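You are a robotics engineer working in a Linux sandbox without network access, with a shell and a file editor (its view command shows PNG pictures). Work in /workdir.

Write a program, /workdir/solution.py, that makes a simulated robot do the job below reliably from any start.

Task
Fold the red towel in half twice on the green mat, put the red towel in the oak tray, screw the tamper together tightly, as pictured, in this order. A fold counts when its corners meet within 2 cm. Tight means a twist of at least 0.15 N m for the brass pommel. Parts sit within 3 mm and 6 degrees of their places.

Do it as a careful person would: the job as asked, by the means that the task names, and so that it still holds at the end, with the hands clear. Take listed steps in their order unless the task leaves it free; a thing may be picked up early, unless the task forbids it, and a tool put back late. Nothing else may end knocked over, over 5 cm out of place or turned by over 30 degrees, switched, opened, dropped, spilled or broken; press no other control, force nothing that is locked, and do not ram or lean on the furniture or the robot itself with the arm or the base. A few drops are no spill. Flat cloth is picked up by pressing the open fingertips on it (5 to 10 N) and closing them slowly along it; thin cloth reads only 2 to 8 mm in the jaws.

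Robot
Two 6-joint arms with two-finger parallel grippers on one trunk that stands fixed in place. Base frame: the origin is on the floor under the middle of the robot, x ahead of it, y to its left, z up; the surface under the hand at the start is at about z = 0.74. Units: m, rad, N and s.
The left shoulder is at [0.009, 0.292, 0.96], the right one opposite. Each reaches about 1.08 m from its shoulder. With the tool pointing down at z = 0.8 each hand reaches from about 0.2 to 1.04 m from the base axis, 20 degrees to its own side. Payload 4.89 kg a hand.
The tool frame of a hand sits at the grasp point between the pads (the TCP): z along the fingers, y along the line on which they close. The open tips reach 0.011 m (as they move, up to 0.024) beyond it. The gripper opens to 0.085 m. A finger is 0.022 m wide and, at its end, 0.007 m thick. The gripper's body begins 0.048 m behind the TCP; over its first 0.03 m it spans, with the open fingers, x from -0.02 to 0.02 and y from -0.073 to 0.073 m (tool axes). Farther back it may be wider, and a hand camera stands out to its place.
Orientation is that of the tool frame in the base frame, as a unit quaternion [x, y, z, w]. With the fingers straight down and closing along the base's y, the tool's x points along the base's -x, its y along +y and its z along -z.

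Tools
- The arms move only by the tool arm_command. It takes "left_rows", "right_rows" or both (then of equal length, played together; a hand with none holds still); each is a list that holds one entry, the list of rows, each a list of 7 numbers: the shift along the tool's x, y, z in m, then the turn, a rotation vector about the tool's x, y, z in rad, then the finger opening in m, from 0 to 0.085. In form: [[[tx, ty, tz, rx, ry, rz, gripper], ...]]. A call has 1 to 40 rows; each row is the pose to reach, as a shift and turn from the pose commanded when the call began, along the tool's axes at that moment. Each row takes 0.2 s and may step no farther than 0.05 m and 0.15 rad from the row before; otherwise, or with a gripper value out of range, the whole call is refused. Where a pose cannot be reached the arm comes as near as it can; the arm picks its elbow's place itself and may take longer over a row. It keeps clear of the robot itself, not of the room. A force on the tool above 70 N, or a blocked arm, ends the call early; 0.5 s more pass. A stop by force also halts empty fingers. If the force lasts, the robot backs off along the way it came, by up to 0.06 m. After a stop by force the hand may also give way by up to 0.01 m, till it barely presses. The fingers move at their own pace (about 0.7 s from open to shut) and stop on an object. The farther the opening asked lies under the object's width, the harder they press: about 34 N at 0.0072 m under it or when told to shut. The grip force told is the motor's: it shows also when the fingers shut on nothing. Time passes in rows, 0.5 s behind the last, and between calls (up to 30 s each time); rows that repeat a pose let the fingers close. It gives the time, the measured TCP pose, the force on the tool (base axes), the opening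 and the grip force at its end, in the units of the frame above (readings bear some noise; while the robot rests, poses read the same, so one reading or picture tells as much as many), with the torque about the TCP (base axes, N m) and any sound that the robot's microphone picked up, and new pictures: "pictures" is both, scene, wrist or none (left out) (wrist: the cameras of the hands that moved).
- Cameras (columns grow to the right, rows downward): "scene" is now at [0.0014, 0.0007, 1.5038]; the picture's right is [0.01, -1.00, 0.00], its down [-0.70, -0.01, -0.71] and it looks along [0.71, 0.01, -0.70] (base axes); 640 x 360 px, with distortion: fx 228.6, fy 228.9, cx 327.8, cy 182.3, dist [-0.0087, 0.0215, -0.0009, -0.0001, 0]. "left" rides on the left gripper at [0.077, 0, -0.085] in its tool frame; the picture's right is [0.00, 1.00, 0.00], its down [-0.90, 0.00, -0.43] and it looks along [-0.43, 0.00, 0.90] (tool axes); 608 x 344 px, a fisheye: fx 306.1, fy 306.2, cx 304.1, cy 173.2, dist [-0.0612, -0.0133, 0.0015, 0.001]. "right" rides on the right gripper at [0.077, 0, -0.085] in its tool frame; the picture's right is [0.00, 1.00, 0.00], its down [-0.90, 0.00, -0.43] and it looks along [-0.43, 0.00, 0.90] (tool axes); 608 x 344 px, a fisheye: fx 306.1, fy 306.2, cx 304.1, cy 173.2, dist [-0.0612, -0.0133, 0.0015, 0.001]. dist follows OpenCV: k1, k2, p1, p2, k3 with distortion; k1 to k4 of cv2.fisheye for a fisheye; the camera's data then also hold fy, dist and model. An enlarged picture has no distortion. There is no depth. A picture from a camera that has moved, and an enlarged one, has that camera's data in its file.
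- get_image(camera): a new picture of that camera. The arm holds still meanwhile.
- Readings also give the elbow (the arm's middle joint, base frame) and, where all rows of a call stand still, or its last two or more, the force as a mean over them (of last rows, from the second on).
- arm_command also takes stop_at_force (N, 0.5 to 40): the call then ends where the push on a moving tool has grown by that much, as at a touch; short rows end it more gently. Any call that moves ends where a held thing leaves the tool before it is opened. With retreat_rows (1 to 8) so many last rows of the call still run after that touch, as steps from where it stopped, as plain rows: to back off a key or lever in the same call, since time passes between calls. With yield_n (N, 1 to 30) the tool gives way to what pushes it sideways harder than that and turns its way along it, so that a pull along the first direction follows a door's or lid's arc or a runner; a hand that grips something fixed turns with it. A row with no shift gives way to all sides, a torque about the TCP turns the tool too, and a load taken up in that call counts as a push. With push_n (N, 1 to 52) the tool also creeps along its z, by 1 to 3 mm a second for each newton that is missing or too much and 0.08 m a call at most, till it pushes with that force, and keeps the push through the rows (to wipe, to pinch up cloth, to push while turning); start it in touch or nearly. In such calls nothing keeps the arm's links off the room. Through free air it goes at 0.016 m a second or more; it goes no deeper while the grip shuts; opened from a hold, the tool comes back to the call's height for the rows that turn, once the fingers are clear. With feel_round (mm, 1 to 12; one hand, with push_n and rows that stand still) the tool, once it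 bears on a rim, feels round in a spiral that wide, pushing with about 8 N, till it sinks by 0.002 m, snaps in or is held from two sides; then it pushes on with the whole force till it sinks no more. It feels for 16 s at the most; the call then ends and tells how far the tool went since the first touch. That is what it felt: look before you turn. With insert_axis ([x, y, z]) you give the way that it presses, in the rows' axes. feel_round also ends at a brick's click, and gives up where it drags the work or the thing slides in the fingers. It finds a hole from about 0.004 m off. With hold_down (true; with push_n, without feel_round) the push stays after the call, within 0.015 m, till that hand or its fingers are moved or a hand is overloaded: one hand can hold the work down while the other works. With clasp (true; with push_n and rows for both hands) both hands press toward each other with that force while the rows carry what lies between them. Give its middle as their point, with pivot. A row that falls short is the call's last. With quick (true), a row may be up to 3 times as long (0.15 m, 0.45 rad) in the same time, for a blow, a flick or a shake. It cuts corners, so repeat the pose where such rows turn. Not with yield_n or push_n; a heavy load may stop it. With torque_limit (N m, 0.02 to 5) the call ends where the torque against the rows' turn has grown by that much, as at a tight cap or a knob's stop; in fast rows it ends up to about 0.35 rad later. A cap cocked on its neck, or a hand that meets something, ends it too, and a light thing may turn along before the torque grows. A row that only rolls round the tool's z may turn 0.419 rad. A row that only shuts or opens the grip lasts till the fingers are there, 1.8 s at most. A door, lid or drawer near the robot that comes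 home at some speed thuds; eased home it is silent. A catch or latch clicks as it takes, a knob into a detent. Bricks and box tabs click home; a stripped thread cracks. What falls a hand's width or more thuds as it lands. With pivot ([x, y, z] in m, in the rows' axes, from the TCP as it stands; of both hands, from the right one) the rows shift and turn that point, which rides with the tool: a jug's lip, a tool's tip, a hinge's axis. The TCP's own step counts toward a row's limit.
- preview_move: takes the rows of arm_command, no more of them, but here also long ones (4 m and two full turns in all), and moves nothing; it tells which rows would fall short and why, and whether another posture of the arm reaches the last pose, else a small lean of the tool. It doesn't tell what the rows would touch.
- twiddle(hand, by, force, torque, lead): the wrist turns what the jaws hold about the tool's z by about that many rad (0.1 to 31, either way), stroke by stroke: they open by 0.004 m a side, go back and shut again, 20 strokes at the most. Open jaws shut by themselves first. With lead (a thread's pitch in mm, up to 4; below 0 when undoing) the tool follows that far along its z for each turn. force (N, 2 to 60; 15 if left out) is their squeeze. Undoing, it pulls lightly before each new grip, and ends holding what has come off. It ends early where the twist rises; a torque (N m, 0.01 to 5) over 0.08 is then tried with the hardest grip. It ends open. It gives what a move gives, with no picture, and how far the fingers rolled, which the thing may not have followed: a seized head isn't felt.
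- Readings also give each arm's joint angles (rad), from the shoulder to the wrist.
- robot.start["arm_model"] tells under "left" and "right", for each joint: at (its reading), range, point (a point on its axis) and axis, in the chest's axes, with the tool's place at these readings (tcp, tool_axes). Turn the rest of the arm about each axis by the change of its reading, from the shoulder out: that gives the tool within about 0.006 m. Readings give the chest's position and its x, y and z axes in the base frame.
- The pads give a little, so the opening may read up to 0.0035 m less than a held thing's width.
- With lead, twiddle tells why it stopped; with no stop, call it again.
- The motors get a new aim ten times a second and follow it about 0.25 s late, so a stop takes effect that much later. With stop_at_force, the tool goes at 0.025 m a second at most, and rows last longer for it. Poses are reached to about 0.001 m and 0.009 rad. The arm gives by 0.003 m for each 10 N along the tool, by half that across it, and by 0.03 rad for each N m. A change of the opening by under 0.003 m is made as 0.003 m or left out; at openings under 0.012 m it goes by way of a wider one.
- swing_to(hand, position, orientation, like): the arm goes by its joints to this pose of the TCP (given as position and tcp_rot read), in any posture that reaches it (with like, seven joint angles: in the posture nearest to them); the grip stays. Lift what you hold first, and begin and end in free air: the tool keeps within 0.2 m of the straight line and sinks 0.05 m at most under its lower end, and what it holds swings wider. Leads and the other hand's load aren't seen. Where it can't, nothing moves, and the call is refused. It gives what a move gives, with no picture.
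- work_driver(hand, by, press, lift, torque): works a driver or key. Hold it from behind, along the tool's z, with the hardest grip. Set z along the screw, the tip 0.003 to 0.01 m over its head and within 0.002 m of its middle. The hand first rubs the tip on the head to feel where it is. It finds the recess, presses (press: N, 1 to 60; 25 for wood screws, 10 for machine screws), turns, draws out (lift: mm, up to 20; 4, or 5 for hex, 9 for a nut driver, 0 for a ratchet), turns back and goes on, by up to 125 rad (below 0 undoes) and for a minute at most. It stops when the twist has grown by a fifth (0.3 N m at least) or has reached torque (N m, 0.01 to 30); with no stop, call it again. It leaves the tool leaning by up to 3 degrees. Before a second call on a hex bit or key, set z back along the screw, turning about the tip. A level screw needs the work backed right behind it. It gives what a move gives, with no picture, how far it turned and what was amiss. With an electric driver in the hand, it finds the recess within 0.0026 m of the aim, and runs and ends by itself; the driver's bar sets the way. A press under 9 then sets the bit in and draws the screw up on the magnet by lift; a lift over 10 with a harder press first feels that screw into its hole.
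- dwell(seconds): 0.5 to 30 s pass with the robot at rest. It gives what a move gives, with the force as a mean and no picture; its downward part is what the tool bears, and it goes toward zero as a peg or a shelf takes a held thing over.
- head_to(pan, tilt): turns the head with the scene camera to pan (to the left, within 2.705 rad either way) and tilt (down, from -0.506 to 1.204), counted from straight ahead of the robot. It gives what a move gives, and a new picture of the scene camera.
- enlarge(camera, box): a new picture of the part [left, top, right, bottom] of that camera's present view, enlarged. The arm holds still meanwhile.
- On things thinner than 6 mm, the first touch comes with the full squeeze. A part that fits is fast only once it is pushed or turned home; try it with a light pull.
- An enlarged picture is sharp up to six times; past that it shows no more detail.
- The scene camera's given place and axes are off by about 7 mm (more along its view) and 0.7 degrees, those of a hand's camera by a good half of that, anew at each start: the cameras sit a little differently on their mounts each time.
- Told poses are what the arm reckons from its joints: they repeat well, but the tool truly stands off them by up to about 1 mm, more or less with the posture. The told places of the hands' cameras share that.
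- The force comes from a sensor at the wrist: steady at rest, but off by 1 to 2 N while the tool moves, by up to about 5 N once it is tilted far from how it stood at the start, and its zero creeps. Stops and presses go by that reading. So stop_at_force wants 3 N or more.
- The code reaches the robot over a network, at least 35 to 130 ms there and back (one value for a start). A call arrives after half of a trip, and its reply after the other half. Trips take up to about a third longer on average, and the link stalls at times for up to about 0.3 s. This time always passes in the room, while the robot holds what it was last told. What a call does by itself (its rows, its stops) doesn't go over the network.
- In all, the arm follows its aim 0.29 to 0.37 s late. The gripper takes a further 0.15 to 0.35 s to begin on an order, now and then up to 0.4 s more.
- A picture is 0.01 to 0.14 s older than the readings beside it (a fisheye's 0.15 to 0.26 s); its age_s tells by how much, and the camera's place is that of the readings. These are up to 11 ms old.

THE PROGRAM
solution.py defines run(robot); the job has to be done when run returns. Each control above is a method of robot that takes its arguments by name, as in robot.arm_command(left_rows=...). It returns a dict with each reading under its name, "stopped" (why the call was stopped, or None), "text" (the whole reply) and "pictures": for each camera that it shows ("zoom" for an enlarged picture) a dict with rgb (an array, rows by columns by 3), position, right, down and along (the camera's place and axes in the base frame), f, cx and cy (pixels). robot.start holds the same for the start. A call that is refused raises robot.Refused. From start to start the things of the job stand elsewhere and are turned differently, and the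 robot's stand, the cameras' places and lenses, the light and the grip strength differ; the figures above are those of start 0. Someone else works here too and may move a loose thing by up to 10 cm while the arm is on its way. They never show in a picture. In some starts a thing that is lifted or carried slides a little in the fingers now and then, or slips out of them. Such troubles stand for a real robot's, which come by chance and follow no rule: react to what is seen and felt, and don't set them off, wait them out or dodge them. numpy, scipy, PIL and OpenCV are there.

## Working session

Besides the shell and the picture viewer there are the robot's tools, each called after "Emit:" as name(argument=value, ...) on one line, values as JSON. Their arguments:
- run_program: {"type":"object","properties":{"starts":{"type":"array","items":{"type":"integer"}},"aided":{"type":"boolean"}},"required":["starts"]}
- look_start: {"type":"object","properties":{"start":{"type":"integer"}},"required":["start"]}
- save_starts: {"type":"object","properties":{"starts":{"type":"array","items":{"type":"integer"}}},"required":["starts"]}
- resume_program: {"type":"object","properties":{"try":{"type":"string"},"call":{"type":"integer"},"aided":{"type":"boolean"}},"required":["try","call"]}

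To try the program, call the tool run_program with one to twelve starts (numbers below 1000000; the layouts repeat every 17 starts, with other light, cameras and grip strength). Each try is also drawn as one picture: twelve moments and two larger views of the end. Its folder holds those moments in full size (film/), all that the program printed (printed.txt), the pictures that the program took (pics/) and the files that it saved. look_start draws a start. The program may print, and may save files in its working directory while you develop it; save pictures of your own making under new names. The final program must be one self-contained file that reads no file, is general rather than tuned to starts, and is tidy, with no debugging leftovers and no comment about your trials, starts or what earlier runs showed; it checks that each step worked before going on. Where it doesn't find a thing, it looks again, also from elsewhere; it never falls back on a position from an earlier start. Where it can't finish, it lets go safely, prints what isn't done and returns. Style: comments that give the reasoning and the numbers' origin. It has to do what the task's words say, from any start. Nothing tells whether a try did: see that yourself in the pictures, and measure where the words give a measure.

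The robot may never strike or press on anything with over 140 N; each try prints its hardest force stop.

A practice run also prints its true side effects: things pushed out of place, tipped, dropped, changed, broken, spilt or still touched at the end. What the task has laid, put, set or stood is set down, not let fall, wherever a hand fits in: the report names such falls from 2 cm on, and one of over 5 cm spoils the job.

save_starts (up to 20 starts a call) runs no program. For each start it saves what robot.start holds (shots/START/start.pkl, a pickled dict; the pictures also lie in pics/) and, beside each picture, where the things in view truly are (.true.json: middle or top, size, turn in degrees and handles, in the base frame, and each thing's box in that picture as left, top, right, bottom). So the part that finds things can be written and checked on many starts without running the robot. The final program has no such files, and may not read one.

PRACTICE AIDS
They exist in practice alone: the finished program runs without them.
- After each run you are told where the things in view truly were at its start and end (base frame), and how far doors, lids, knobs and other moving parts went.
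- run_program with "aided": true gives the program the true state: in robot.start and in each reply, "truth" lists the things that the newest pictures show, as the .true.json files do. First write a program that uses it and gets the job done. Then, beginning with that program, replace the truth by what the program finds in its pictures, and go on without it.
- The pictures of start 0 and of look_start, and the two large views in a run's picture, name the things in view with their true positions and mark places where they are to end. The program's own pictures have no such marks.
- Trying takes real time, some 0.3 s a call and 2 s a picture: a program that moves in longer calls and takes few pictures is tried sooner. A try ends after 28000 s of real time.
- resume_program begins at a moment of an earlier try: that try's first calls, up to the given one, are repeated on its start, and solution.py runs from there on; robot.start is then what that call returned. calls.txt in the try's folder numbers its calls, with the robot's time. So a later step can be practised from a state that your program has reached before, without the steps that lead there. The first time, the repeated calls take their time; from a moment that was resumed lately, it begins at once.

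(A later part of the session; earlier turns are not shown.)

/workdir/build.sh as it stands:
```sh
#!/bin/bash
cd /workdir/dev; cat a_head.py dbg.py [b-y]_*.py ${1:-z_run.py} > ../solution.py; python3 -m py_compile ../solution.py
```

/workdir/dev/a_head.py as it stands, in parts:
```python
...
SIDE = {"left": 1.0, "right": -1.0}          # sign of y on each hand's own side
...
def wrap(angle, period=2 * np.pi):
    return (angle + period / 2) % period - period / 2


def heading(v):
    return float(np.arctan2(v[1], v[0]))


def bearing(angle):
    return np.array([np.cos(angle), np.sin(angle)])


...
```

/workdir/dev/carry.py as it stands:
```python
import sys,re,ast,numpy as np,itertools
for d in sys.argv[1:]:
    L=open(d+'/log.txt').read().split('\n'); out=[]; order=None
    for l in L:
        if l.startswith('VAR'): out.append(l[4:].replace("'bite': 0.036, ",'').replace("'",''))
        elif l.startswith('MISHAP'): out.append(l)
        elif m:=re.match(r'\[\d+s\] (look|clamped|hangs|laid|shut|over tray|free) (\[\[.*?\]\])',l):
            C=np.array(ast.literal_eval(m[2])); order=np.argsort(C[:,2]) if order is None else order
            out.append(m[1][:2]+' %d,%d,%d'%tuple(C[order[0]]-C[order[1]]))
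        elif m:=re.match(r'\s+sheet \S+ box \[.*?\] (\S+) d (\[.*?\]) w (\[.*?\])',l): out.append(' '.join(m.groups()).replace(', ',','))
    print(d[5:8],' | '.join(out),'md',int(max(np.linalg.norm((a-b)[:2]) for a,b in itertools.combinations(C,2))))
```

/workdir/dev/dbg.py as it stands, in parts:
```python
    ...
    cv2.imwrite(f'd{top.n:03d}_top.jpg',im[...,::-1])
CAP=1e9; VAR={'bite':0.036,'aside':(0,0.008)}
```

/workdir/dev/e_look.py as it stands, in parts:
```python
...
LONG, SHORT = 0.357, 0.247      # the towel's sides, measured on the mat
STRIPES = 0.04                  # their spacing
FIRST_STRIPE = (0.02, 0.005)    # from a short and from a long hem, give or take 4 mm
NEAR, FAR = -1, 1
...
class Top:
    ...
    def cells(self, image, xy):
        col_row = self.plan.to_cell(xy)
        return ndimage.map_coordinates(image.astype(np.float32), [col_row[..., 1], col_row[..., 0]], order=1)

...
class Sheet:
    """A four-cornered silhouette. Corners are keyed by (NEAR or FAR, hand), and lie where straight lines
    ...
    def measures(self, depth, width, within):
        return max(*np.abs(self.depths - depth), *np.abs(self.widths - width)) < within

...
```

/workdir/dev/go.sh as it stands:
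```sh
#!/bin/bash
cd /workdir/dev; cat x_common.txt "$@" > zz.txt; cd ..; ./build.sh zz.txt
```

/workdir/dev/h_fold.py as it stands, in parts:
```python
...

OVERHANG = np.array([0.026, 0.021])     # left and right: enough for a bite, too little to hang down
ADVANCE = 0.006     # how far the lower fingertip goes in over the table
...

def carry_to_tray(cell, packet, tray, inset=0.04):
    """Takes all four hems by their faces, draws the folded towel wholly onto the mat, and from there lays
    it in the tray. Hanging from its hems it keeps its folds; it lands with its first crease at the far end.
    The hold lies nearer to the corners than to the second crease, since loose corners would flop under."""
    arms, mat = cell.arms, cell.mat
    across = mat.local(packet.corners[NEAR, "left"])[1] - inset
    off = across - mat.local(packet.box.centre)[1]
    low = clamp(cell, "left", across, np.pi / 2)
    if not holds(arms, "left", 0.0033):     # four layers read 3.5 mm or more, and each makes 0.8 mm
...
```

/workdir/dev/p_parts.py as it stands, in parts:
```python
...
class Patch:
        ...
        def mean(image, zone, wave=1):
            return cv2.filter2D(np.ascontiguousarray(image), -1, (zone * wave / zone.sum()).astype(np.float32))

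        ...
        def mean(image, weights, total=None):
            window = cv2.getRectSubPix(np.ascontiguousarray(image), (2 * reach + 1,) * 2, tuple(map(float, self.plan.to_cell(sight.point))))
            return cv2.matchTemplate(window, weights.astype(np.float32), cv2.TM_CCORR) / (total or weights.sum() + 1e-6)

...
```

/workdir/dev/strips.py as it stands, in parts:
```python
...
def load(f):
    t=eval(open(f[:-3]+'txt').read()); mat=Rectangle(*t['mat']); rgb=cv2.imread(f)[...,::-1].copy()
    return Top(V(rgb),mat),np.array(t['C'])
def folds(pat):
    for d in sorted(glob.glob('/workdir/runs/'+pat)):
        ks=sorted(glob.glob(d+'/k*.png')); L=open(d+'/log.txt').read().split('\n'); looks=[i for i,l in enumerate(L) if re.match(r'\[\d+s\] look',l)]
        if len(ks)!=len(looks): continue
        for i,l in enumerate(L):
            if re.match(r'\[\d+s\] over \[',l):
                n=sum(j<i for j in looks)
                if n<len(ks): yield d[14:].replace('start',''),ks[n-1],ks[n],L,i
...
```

```bash
cd /workdir; python3 dev/carry.py runs/07[6-9]_*
```

```text
076 074_start164 {aside: (0, 0.008), inset: 0.044, trace: 1} | lo -1,-11,-9 | 0.04 [182,171] [126,126] | cl -2,-17,-13 | la -5,-17,-10 | sh -7,-16,-12 | ov -12,-17,-11 | la -7,-16,-12 | fr -3,-8,-4 | lo -3,-8,-4 | -0.05 [175,172] [132,124] md 17
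077 074_start164 {aside: (0.012, 0.012), inset: 0.044} | lo -1,-11,-9 | 0.04 [182,171] [126,126] | cl -2,-17,-12 | ha -9,-17,-8 | la -5,-17,-10 | sh -4,-16,-10 | ov -9,-15,-8 | la -5,-16,-9 | fr -3,-7,-4 | lo -3,-7,-4 | -0.08 [176,172] [124,125] md 19
078 074_start164 {aside: (0, 0.008), inset: 0.044} | lo -1,-11,-9 | 0.04 [180,173] [125,126] | cl -4,-16,-10 | ha -10,-16,-5 | la -7,-15,-8 | sh -7,-15,-10 | ov -10,-14,-6 | la -8,-14,-10 | fr -5,-8,-4 | lo -5,-8,-4 | -0.05 [180,168] [129,124] md 20
079 074_start164 {aside: (0, 0.008), inset: 0.036} | lo -1,-11,-9 | 0.04 [182,171] [126,126] | cl -3,-7,1 | ha -1,-6,3 | la -1,-6,2 | sh -1,-7,1 | ov -2,-7,1 | la -1,-6,1 | fr -4,-6,-2 | lo -4,-6,-2 | -0.03 [175,173] [129,124] md 19
```

```bash
cd /workdir; cat > dev/pred.py <<'E'
import re,sys,ast,numpy as np,itertools
md=lambda C,k=2:max(np.linalg.norm((a-b)[:k]) for a,b in itertools.combinations(C,2))
rows=[]
for d in sys.argv[1:]:
    L=open(d+'/log.txt').read().split('\n'); ids=None; sheets=[]; cur=None
    for l in L:
        m=re.match(r'\[\d+s\] ([a-zA-Z ]+) (\[\[.*?\]\])',l)
        if m: tag,C=m[1],np.array(ast.literal_eval(m[2]),float)
        if m2:=re.match(r'\s+sheet .* d (\[.*?\]) w (\[.*?\]) (\[.*?\]) (\d+) (\[.*?\]) (\d+) (\[.*?\]) (\d+) (\[.*?\]) (\d+)$',l):
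            g=[ast.literal_eval(x) for x in m2.groups()]; sheets.append(dict(d=g[0],w=g[1],c=np.array(g[2::2],float),b=g[3::2],C=C))
        if 'ridges' in l: ids=[int(np.linalg.norm(C[:,:2]-p,axis=1).argmin()) for p in sheets[-1]['c']]; cur=None
        if 'top layer' in l:
            t=np.array(ast.literal_eval(l[l.index('['):])); strip,pk=sheets[-2:]; S=pk['C'][ids]
            cur=dict(name=d[5:].replace('start',''),t=t,est=pk['c'][0]+t-strip['c'][0],true=S[1,:2]-S[2:,:2].mean(0),pk=pk,strip=strip,md0=md(S),end=None); rows.append(cur)
        if cur and m and tag=='END': S=C[ids]; cur['end']=md(S); cur['S']=(S[:,:2]-S[:,:2].mean(0)).astype(int).tolist(); cur=None
        if l.startswith('MISHAP'): cur=None
for r in rows: print(r['name'].ljust(8),'top %3d,%3d'%tuple(r['t']),'est %3d,%3d'%tuple(r['est']),'true %3d,%3d'%tuple(r['true']),'d',r['pk']['d'],'w',r['pk']['w'],'sd',r['strip']['d'],'sw',r['strip']['w'],'md %2d'%r['md0'],r['end'] and int(r['end']),str(r.get('S','')).replace(' ',''))
E=np.array([r['est']-r['true'] for r in rows if r['md0']<40]); T=np.array([r['true'] for r in rows if r['md0']<40]); print('err',E.mean(0),E.std(0),'true',T.mean(0),T.std(0))
E
python3 dev/pred.py runs/06[789]_* runs/074_*
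```

```text
067_132  top   0, -4 est   2, -7 true   2, -1 d [180, 178] w [125, 126] sd [180, 182] sw [256, 256] md  6 None 
067_132  top   1, -8 est  63,236 true  -5, -4 d [181, 177] w [123, 130] sd [180, 178] sw [125, 126] md 10 None 
067_132  top   0,-10 est   1, -9 true  -6, -4 d [182, 176] w [126, 128] sd [181, 177] sw [123, 130] md 10 10 [[-4,3],[-2,-4],[1,2],[5,-1]]
067_133  top   3, -3 est  11,  3 true  11,  3 d [183, 176] w [129, 124] sd [179, 179] sw [252, 249] md 15 None 
067_133  top  11, -2 est  84,261 true  16,  1 d [186, 173] w [122, 114] sd [183, 176] sw [129, 124] md 19 None 
067_133  top  11, -3 est  12, -4 true  15,  0 d [186, 173] w [122, 114] sd [186, 173] sw [122, 114] md 17 17 [[6,8],[8,-3],[-7,-4],[-7,-1]]
067_136  top   3,  8 est   8,  7 true   8,  6 d [176, 176] w [123, 124] sd [179, 183] sw [250, 250] md 14 None 
067_136  top   8,  8 est  77,292 true  12,  5 d [179, 170] w [114, 122] sd [176, 176] sw [123, 124] md 17 None 
067_136  top   9,  8 est   7,  6 true  12,  4 d [181, 170] w [113, 122] sd [179, 170] sw [114, 122] md 15 15 [[0,0],[8,2],[-2,1],[-4,-5]]
067_141  top  -3,  3 est   7,  9 true   2, 13 d [184, 180] w [124, 134] sd [181, 181] sw [254, 251] md 19 None 
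067_141  top   6,  7 est 104,256 true   9, 14 d [185, 175] w [114, 105] sd [184, 180] sw [124, 134] md 21 None 
067_141  top   8,  7 est   6,  6 true   8, 14 d [187, 176] w [114, 106] sd [185, 175] sw [114, 105] md 21 21 [[4,10],[4,6],[-6,-9],[-1,-7]]
067_143  top  -3, -5 est   1, -1 true   3,  2 d [179, 177] w [127, 126] sd [178, 182] sw [254, 250] md  8 None 
067_143  top   7, -8 est  57,239 true  10,  8 d [187, 177] w [126, 125] sd [179, 177] sw [127, 126] md 18 None 
067_143  top   9, -8 est   5, -8 true  13, 11 d [190, 174] w [128, 125] sd [187, 177] sw [126, 125] md 21 21 [[7,7],[6,5],[-5,-4],[-7,-8]]
067_145  top  -5,  4 est   3,  4 true  -4,  8 d [180, 179] w [122, 128] sd [181, 182] sw [253, 254] md 15 None 
067_145  top   0,  7 est 143,251 true   4,  6 d [174, 179] w [115, 111] sd [180, 179] sw [122, 128] md 14 None 
067_145  top   0,  8 est   1,  5 true   4,  5 d [176, 179] w [113, 110] sd [174, 179] sw [115, 111] md 11 11 [[3,4],[1,1],[-2,-1],[-2,-5]]
067_147  top  -5, -5 est   4, -5 true  -1,  0 d [176, 174] w [127, 125] sd [176, 182] sw [255, 250] md  9 None 
067_147  top   1,-10 est 153,264 true  -3,  0 d [177, 175] w [129, 126] sd [176, 174] sw [127, 125] md  9 None 
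067_147  top   2,-10 est   1,-13 true  -3,  0 d [179, 175] w [130, 125] sd [177, 175] sw [129, 126] md 10 10 [[-1,4],[-2,-1],[-1,-5],[4,1]]
069_138  top  -1, -5 est  -6, -8 true  -5, -6 d [183, 172] w [121, 129] sd [173, 183] sw [251, 253] md 14 None 
069_138  top   7, -6 est   7, -8 true   0,-11 d [178, 179] w [124, 125] sd [176, 175] sw [256, 247] md 15 None 
069_138  top   3, -8 est  57,278 true  -2,-11 d [169, 166] w [118, 123] sd [178, 179] sw [124, 125] md 33 None 
069_138  top  -2,  1 est -17, 16 true  -6, -2 d [173, 160] w [117, 106] sd [169, 166] sw [118, 123] md 28 None 
069_148  top   0,  5 est   0, -2 true   1, -1 d [186, 177] w [122, 127] sd [177, 179] sw [252, 252] md  5 None 
069_148  top   5, 15 est  76,278 true  -4, 31 d [172, 172] w [107, 108] sd [186, 177] sw [122, 127] md 59 None 
069_148  top   1, 12 est   2, 14 true  -8, 29 d [171, 175] w [111, 107] sd [172, 172] sw [107, 108] md 69 69 [[-8,16],[-3,13],[-10,15],[21,-46]]
069_150  top  -6,  9 est  -6, -1 true  -1,  0 d [179, 178] w [119, 130] sd [177, 178] sw [247, 253] md  9 None 
069_151  top  -6,  6 est   1,  5 true   4, 13 d [175, 181] w [128, 126] sd [179, 174] sw [252, 248] md 20 None 
069_151  top   4,  9 est  91,250 true  10, 16 d [179, 172] w [115, 108] sd [175, 181] sw [128, 126] md 25 None 
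069_151  top   5, 10 est   4,  9 true  10, 15 d [182, 172] w [113, 108] sd [179, 172] sw [115, 108] md 24 24 [[5,10],[4,6],[-7,-10],[-3,-6]]
069_153  top   7,  4 est  13,  4 true   9,  4 d [179, 180] w [127, 120] sd [179, 181] sw [245, 251] md 11 None 
069_153  top   7,  4 est  77,288 true   9,  1 d [182, 175] w [118, 107] sd [179, 180] sw [127, 120] md 10 None 
069_153  top   5, 10 est   5,  3 true   7,  2 d [181, 175] w [113, 108] sd [182, 175] sw [118, 107] md 10 10 [[-1,0],[5,1],[-1,4],[-1,-5]]
069_154  top   0,-17 est  -1,-16 true   0,-13 d [180, 176] w [128, 126] sd [176, 179] sw [249, 251] md 18 None 
069_154  top   3,-12 est  93,252 true   1,-11 d [175, 174] w [120, 119] sd [180, 176] sw [128, 126] md 14 None 
069_154  top   6,-11 est   7,-12 true   3,-10 d [178, 175] w [121, 119] sd [175, 174] sw [120, 119] md 12 12 [[-1,0],[2,-7],[-4,2],[2,5]]
069_158  top  -3,  2 est   0,  0 true  -3,  1 d [183, 181] w [127, 125] sd [181, 177] sw [251, 250] md  8 None 
069_158  top   0,  8 est 104,258 true   1,  3 d [175, 173] w [113, 106] sd [183, 181] sw [127, 125] md  7 None 
069_158  top   1,  7 est   0,  6 true   0,  3 d [177, 172] w [115, 106] sd [175, 173] sw [113, 106] md  8 8 [[1,4],[0,1],[0,-1],[-1,-4]]
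069_159  top   0, -5 est   0,-11 true  -3, -6 d [176, 184] w [123, 134] sd [171, 182] sw [257, 252] md 17 None 
069_159  top  -2,-10 est 101,277 true -14, -6 d [177, 167] w [122, 132] sd [176, 184] sw [123, 134] md 23 None 
069_159  top  -5, -6 est  -5, -7 true  -7, -5 d [176, 172] w [120, 132] sd [177, 167] sw [122, 132] md 18 18 [[-3,-6],[-4,-1],[-3,1],[10,6]]
074_160  top  -4,  3 est   1,  5 true   4, 10 d [177, 181] w [129, 124] sd [180, 181] sw [254, 252] md 19 21 [[1,8],[7,6],[-9,-9],[1,-5]]
074_161  top   5,  1 est   3, -9 true   4,  8 d [181, 174] w [118, 131] sd [176, 179] sw [252, 254] md 11 12 [[2,4],[4,2],[-3,-1],[-3,-6]]
074_163  top  -4, -4 est  -5, -9 true -12, -6 d [187, 174] w [119, 129] sd [178, 182] sw [253, 253] md 17 None 
074_164  top   8,  6 est   4,  3 true   9,  7 d [180, 173] w [125, 126] sd [176, 182] sw [250, 247] md 21 39 [[-6,0],[9,11],[1,11],[-5,-24]]
074_165  top  -2,  7 est  -4,  0 true  -4,  6 d [184, 177] w [118, 128] sd [179, 180] sw [250, 250] md  9 10 [[1,3],[4,2],[-1,-2],[-3,-3]]
074_166  top  -2,-10 est   1,-10 true   0, -3 d [177, 177] w [125, 127] sd [176, 184] sw [254, 253] md 13 9 [[-2,-2],[4,-1],[-4,0],[1,4]]
074_167  top   0, -8 est   4, -6 true  -1, -2 d [179, 175] w [124, 126] sd [176, 181] sw [253, 248] md  8 6 [[0,0],[1,-3],[-1,0],[0,3]]
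074_169  top  -3,-16 est   3,-17 true   5, -9 d [179, 174] w [127, 126] sd [176, 181] sw [250, 251] md 15 16 [[3,3],[0,-9],[-4,-1],[1,7]]
074_171  top   6,  1 est   8,  2 true   0, -4 d [183, 179] w [126, 126] sd [178, 179] sw [253, 252] md  5 9 [[-2,0],[0,-5],[0,1],[1,3]]
074_172  top   6, 16 est  -4, -2 true   9,  3 d [182, 177] w [116, 120] sd [169, 182] sw [254, 249] md 26 66 [[-18,-8],[-17,1],[-11,10],[47,-3]]
err [22.34651923 62.59073077] [ 41.86530827 114.79876423] true [2.63461538 1.50961538] [6.8536314  7.51376326]
```

```bash
cd /workdir; cat > dev/types.py_ <<'E'
import re,sys,ast,numpy as np,itertools
rows=[]
for d in sys.argv[1:]:
    try: L=open(d+'/log.txt').read().split('\n')
    except: continue
    ids=None; sheets=[]; cur=None
    for l in L:
        m=re.match(r'\[\d+s\] ([a-zA-Z ]+) (\[\[.*?\]\])',l)
        if m: tag,C=m[1],np.array(ast.literal_eval(m[2]),float)
        if m2:=re.match(r'\s+sheet .* d (\[.*?\]) w (\[.*?\]) (\[.*?\]) (\d+) (\[.*?\]) (\d+) (\[.*?\]) (\d+) (\[.*?\]) (\d+)$',l):
            g=[ast.literal_eval(x) for x in m2.groups()]; sheets.append(dict(d=g[0],w=g[1],c=np.array(g[2::2],float),b=g[3::2],C=C))
            if cur is not None: cur['s'].append(sheets[-1])
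        if 'ridges' in l and sheets: ids=[int(np.linalg.norm(C[:,:2]-p,axis=1).argmin()) for p in sheets[-1]['c']]; cur=dict(name=d[5:].replace('start',''),ids=ids,s=[sheets[-1]],T={}); rows.append(cur)
        if cur and m: cur['T'].setdefault(tag,C[ids])
        if l.startswith('MISHAP'): cur=None
for weak in (1,0):
    R=[r for r in rows if r['ids'][3]%2==weak and len(r['s'])>2 and 'over' in r['T']]
    F={}
    for r in R:
        flat,strip,pk=r['s'][:3]; S=strip['C'][r['ids']]; P=pk['C'][r['ids']]; c=strip['c']; T=r['T']
        if max(np.linalg.norm((a-b)[:2]) for a,b in itertools.combinations(P,2))>30: continue
        fc=flat['c']
        f=dict(flat_b=flat['b'],flat_skew=[(fc[2,1]+fc[3,1]-fc[0,1]-fc[1,1])/2+(fc[0,0]+fc[2,0]-fc[1,0]-fc[3,0])/2*247/357],N=(S[1]-S[0])[:2],F=(S[3]-S[2])[:2],seenL=S[2:,:2].mean(0)-c[0],seenR=S[:2,:2].mean(0)-c[1],
          sd=strip['d'],sw=strip['w'],sb=strip['b'],skew=[(c[2,1]+c[3,1]-c[0,1]-c[1,1])/2],drag=(P-S)[2:,:2].mean(0),Nend=P[:2,:2].mean(0)-c[0],pair=P[:2,:2].mean(0)-P[2:,:2].mean(0),pd=pk['d'],pw=pk['w'])
        for k,v in f.items(): F.setdefault(k,[]).append(v)
    print('weak' if weak else 'strong',len(F['N']))
    for k,v in F.items(): print('  ',k.ljust(9),np.round(np.mean(v,0),1),np.round(np.std(v,0),1))
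E
python3 dev/types.py_ runs/06[4-9]_* runs/074_*
```

```text
weak 23
   flat_b    [4.1 2.9 3.3 4.5] [3.  1.4 2.5 4.1]
   flat_skew [1.7] [4.7]
   N         [ 2. -3.] [5.1 6.1]
   F         [8.4 0.3] [4.2 5.9]
   seenL     [ 6.  -5.3] [2.5 3.5]
   seenR     [5.  4.2] [3.4 2.9]
   sd        [178.2 179.4] [2.9 3.3]
   sw        [252.  251.4] [3.4 2.3]
   sb        [ 8.8 12.   0.9  1.5] [3.  3.4 1.4 1.1]
   skew      [3.] [3.6]
   drag      [ 2.2 -3.7] [2.9 2.9]
   Nend      [ 9.5 -5.5] [4.8 4.9]
   pair      [1.3 3.5] [4.7 6. ]
   pd        [181.  178.1] [3.7 2.8]
   pw        [123.8 126.7] [4.2 3.8]
strong 23
   flat_b    [3.3 3.9 4.4 3.3] [1.9 2.6 3.1 2.1]
   flat_skew [-2.] [3.4]
   N         [1.5 7.3] [2.8 2.9]
   F         [ 3.7 11. ] [4.  3.4]
   seenL     [ 4.2 -6.6] [2.7 2.3]
   seenR     [3.5 5.1] [2.2 1.8]
   sd        [177.  180.2] [1.7 3.1]
   sw        [252.1 251.2] [2.8 2.2]
   sb        [12.3  6.2  1.2  2.8] [3.9 3.3 2.1 2.6]
   skew      [2.3] [2.7]
   drag      [3.9 2.4] [1.8 1.9]
   Nend      [ 7.6 -7.5] [4.3 3.8]
   pair      [-0.5 -3.3] [4.6 3.8]
   pd        [179.2 176.3] [3.5 2.2]
   pw        [125.6 125.3] [2.3 3.2]
```

```bash
cd /workdir; cat dev/strips.py; cat dev/plib.py; grep -h "end [+-]= \|back - ADVANCE" dev/old/h_fold_06*.py dev/h_fold.py | cut -c1-130
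```

```text
import sys,glob,re,ast,numpy as np,cv2,os
sys.path.insert(0,'/workdir'); os.chdir('/tmp')
src=''.join(open(f'/workdir/dev/{f}').read() for f in ('a_head.py','dbg.py','b_motion.py','c_cam.py','d_cell.py','e_look.py'))
exec(src); LOG=lambda *a:None
class V:
    def __init__(s,rgb): s.rgb=rgb
    def sample(s,p): return s.rgb
def load(f):
    t=eval(open(f[:-3]+'txt').read()); mat=Rectangle(*t['mat']); rgb=cv2.imread(f)[...,::-1].copy()
    return Top(V(rgb),mat),np.array(t['C'])
def folds(pat):
    for d in sorted(glob.glob('/workdir/runs/'+pat)):
        ks=sorted(glob.glob(d+'/k*.png')); L=open(d+'/log.txt').read().split('\n'); looks=[i for i,l in enumerate(L) if re.match(r'\[\d+s\] look',l)]
        if len(ks)!=len(looks): continue
        for i,l in enumerate(L):
            if re.match(r'\[\d+s\] over \[',l):
                n=sum(j<i for j in looks)
                if n<len(ks): yield d[14:].replace('start',''),ks[n-1],ks[n],L,i
if __name__=='__main__':
  R=[]
  for name,k1,k2,L,i in folds('06[3-9]_*'):
    top,C=load(k1); s=Sheet(top); row=[]
    for h,ids in (('left',np.argsort(-C[:,1])[:2]),('right',np.argsort(-C[:,1])[2:])):
        true=C[ids,:2].mean(0); c=s.corners[NEAR,h]; o=top.outline
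        near=o[np.linalg.norm(o-c,axis=1).argmin()]
        loc=(o-c)@s.box.axes.T*[1,-SIDE[h]]   # inward positive
        side=loc[(loc[:,0]>0.012)&(loc[:,0]<0.03)&(loc[:,1]<0.04),1].mean(); hem=loc[(loc[:,1]>0.012)&(loc[:,1]<0.03)&(loc[:,0]<0.04),0].mean()
        row+=[*(true-c),*(near-c),hem,-SIDE[h]*side]
    R.append(np.array(row)*1000); print(name.ljust(8),np.round(R[-1]).astype(int))
  R=np.array(R); np.save('/tmp/R.npy',R); print(R.mean(0).round(1)); print(R.std(0).round(1))
  for a,bs in ((0,(2,4)),(1,(3,5)),(6,(8,10)),(7,(9,11))):
    for b in bs:
        p=np.polyfit(R[:,b],R[:,a],1); print(a,b,p.round(2),(R[:,a]-np.polyval(p,R[:,b])).std().round(1))
exec(open('/workdir/dev/tools.py').read())
import time
PARTS={p.name:p for p in (DISC,COLLAR,GRIP,POMMEL)}
def loadv(f):
    d=eval(open(f).read()); d['mat']=Rectangle(*d['mat'])
    for i,v in enumerate(d['views']): v['rgb']=cv2.imread(f[:-4]+f'_{i}.png')[...,::-1].copy()
    d['views']=[View(v) for v in d['views']]
    return d
class C: pass
def cell_of(d,f):
    c=C(); c.mat=d['mat']; c.front=-0.176
    v=loadv(sorted(glob.glob(os.path.dirname(f)+'/v001*.txt'))[0])['views'][0]
    c.white=np.array(mat_tint(v.rgb))+[0.25,0.17]; return c
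def kind(s): return 'U' if s.upright else 'L' if s.lying else 'I'
    end += 0.005
        return {"right": jaws_at_edge(cell, start + k * (end - start), back - ADVANCE - 0.004 * k, height, pitch, (0.98 * turned -
    end += 0.005
        return {"right": jaws_at_edge(cell, start + k * (end - start), back - ADVANCE - 0.004 * k, height, pitch, (0.98 * turned -
    end += 0.001
        return {"right": jaws_at_edge(cell, start + k * (end - start), back - ADVANCE + 0.003 * k, height, pitch, (0.98 * turned -
    end -= 0.001
        return {"right": jaws_at_edge(cell, start + k * (end - start), back - ADVANCE + 0.002 * k, height, pitch, (0.98 * turned -
```

```bash
cd /workdir; cat > dev/regress.py <<'E'
exec(open('/workdir/dev/strips.py').read().split("if __name__")[0])
def layer(s,hand):
    inward=np.array([[1],[-SIDE[hand]]])*s.box.axes
    patch=np.stack(np.meshgrid(*[np.arange(0.02,0.1,0.001)]*2),-1).reshape(-1,2)@inward
    cream,normals,offsets=s.top.cells(s.top.cream,s.corners[NEAR,hand]+patch),[],[]
    for way,first in zip(inward,FIRST_STRIPE):
        fan=bearing(heading(way)+np.arange(-0.3,0.3,0.01)).T
        waves=np.exp(2j*np.pi*fan@patch.T/STRIPES)@(cream-cream.mean()); best=np.abs(waves).argmax()
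        normals.append(fan[best]); offsets.append(wrap(np.angle(waves[best])/(2*np.pi)*STRIPES-first,STRIPES))
    return np.linalg.solve(normals,offsets)*1000, wrap(heading(normals[1])-heading(inward[1]))*100, wrap(heading(normals[0])-heading(inward[0]))*100
md=lambda C:max(np.linalg.norm((a-b)[:2]) for a,b in itertools.combinations(C,2))
R=[]
for name,k1,k2,L,i in itertools.chain(folds('06[3-9]_*'),folds('07[4-9]_*'),folds('0[89]*')):
    top,S=load(k1); s=Sheet(top); top2,P=load(k2); p=Sheet(top2); o=np.argsort(-S[:,1]); F,N=o[:2],o[2:]
    if md(P)>0.03 or not s.measures(LONG/2,SHORT,0.015) or not p.measures(LONG/2,SHORT/2,0.015): continue
    E=None
    for l in L[i:]:
        if 'MISHAP' in l: break
        if m:=re.match(r'\[\d+s\] END (\[\[.*?\]\])',l): E=np.array(ast.literal_eval(m[1]))/1000
    (tl,al,bl),(tr,ar,br),(tp,ap,bp)=layer(s,'left'),layer(s,'right'),layer(p,'left')
    pair=lambda C:(C[N,:2].mean(0)-C[F,:2].mean(0))*1000
    e=pair(E) if E is not None and md(E)<0.03 else [np.nan]*2
    est=(p.corners[NEAR,'left']-s.corners[NEAR,'left'])*1000+tp
    R.append(dict(name=name,g=int(name[:3]),px=pair(P)[0],py=pair(P)[1],ex=e[0],ey=e[1],md=md(P)*1000,mde=md(E)*1000 if E is not None else np.nan,
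      db=(s.blunt[NEAR,'left']-s.blunt[NEAR,'right'])*1000,dd=(s.depths[0]-s.depths[1])*1000,dw=(s.widths[0]-s.widths[1])*1000,w=s.widths[0]*1000-250,d=s.depths.mean()*1000-178,yaw=(s.box.yaw-top.mat.yaw)*100,
      tlx=tl[0],tly=tl[1],trx=tr[0],tRy=tr[1],al=al,ar=ar,bl=bl,br=br,
      Tx=tp[0],Ty=tp[1],estx=est[0],esty=est[1],Pdd=(p.depths[0]-p.depths[1])*1000,Pdw=(p.widths[0]-p.widths[1])*1000,Pw=p.widths[0]*1000-124,Pa=ap,Pb=bp))
import pickle; pickle.dump(R,open('/tmp/R.pkl','wb')); print(len(R))
E
python3 dev/regress.py; cat > dev/reg2.py <<'E'
import pickle,numpy as np,itertools
R=pickle.load(open('/tmp/R.pkl','rb')); A={k:np.array([r[k] for r in R]) for k in R[0]}
grp=np.digitize(A['g'],[67,68,74,80]); G=np.stack([grp==g for g in np.unique(grp)],1).astype(float); print(G.sum(0))
pre='db dd dw w d yaw tlx tly trx tRy al ar bl br'.split(); post='Tx Ty estx esty Pdd Pdw Pw Pa Pb'.split()
def loo(fs,t):
    ok=np.isfinite(A[t]); X=np.column_stack([A[f] for f in fs]+[G])[ok]; y=A[t][ok]; H=X@np.linalg.pinv(X)
    return np.sqrt(np.mean(((y-H@y)/(1-np.diag(H)+1e-9))**2)),np.linalg.lstsq(X,y,rcond=None)[0].round(2)
for t in ('px','py','ex','ey'):
    print(t,np.isfinite(A[t]).sum(),'base',*loo([],t))
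    for pool in (pre,pre+post):
        for n in (1,2,3):
            b=min(itertools.combinations(pool,n),key=lambda fs:loo(fs,t)[0]); r=loo(b,t); print('   ',b,round(r[0],1),r[1])
E
python3 dev/reg2.py
```

```text
50
[24.  7.  9. 10.]
px 50 base 4.838459368639 [ 1.44  1.79 -2.   -0.3 ]
    ('w',) 4.5 [-0.57  2.89  4.04 -1.16  1.27]
    ('dw', 'w') 4.5 [ 0.39 -0.98  3.62  4.9  -0.59  1.88]
    ('db', 'dw', 'w') 4.5 [-0.15  0.38 -0.9   3.55  5.26 -0.64  1.96]
    ('estx',) 4.2 [ 0.48 -1.25 -1.07 -2.37 -0.82]
    ('estx', 'Pa') 3.9 [ 0.37 -0.36 -2.07 -2.3  -3.62 -2.08]
    ('w', 'estx', 'Pa') 3.8 [-0.36  0.36 -0.3  -0.84 -0.48 -2.86 -0.84]
py 50 base 6.192603416547694 [-1.35  5.79 -1.78 -0.45]
    ('dd',) 5.3 [ 0.78 -0.54  7.79 -0.07  3.24]
    ('dd', 'tlx') 5.2 [ 0.72  0.33 -0.4   6.99  0.3   3.62]
    ('dd', 'yaw', 'tlx') 5.2 [ 0.68 -0.7   0.32  1.24  8.72  2.21  5.23]
    ('esty',) 4.9 [0.53 0.22 5.06 0.52 2.08]
    ('dd', 'esty') 4.6 [0.49 0.41 0.37 6.48 1.07 3.81]
    ('tlx', 'trx', 'esty') 4.6 [ 0.78 -0.66  0.44  0.7   6.14  1.77  4.75]
ex 39 base 5.8221092514673956 [3.58 5.5  1.9  3.64]
    ('w',) 5.2 [-0.81  5.68  8.75  2.85  5.86]
    ('w', 'tRy') 5.1 [-0.65 -0.32  5.3   8.03  1.73  5.4 ]
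    ('w', 'tly', 'trx') 5.2 [-0.98 -0.4   0.29  4.53  6.09  0.58  4.39]
    ('w',) 5.2 [-0.81  5.68  8.75  2.85  5.86]
    ('w', 'Pw') 5.1 [-0.91  0.55  4.4   8.07  1.35  5.94]
    ('w', 'Ty', 'Pw') 5.0 [-0.8   0.2   0.71  4.54  7.42  1.15  6.24]
ey 39 base 7.4561699127582495 [-1.83  6.5   1.7   1.21]
    ('dd',) 6.1 [ 0.99 -0.86  9.05  3.19  4.54]
    ('dd', 'al') 6.0 [ 1.03 -1.03 -0.83  9.44  2.63  4.38]
    ('dd', 'tly', 'al') 5.8 [ 0.75 -0.47 -1.4  -2.93  6.21 -0.5   1.39]
    ('dd',) 6.1 [ 0.99 -0.86  9.05  3.19  4.54]
    ('dd', 'Ty') 5.7 [0.73 0.32 0.27 8.52 3.42 4.7 ]
    ('db', 'dd', 'Ty') 5.6 [0.29 0.66 0.51 0.83 7.15 3.7  4.19]
```

```bash
cd /workdir/dev; python3 - <<'E'
s=open('h_fold.py').read()
s=s.replace("OVERHANG = np.array([0.026, 0.021])","OVERHANG = np.array([0.024, 0.02])")
s=s.replace("    end -= 0.001\n","    end -= 0.004 + 0.85 * (strip.depths[0] - strip.depths[1])       # a wedge-shaped strip swings round as it rolls over\n")
s=s.replace("back - ADVANCE + 0.002 * k","back - ADVANCE + 0.005 * k")
s=s.replace("inset=0.04)","inset=0.038)")
open('h_fold.py','w').write(s)
s=open('dbg.py').read()
s=s.replace("'aside':(0,0.008)","'aside':(0.012,0.012)")
open('dbg.py','w').write(s)
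E
sed -i 's/CAP=480/CAP=520/' exp17.txt; ./go.sh exp17.txt
```

```text
(no output)
```

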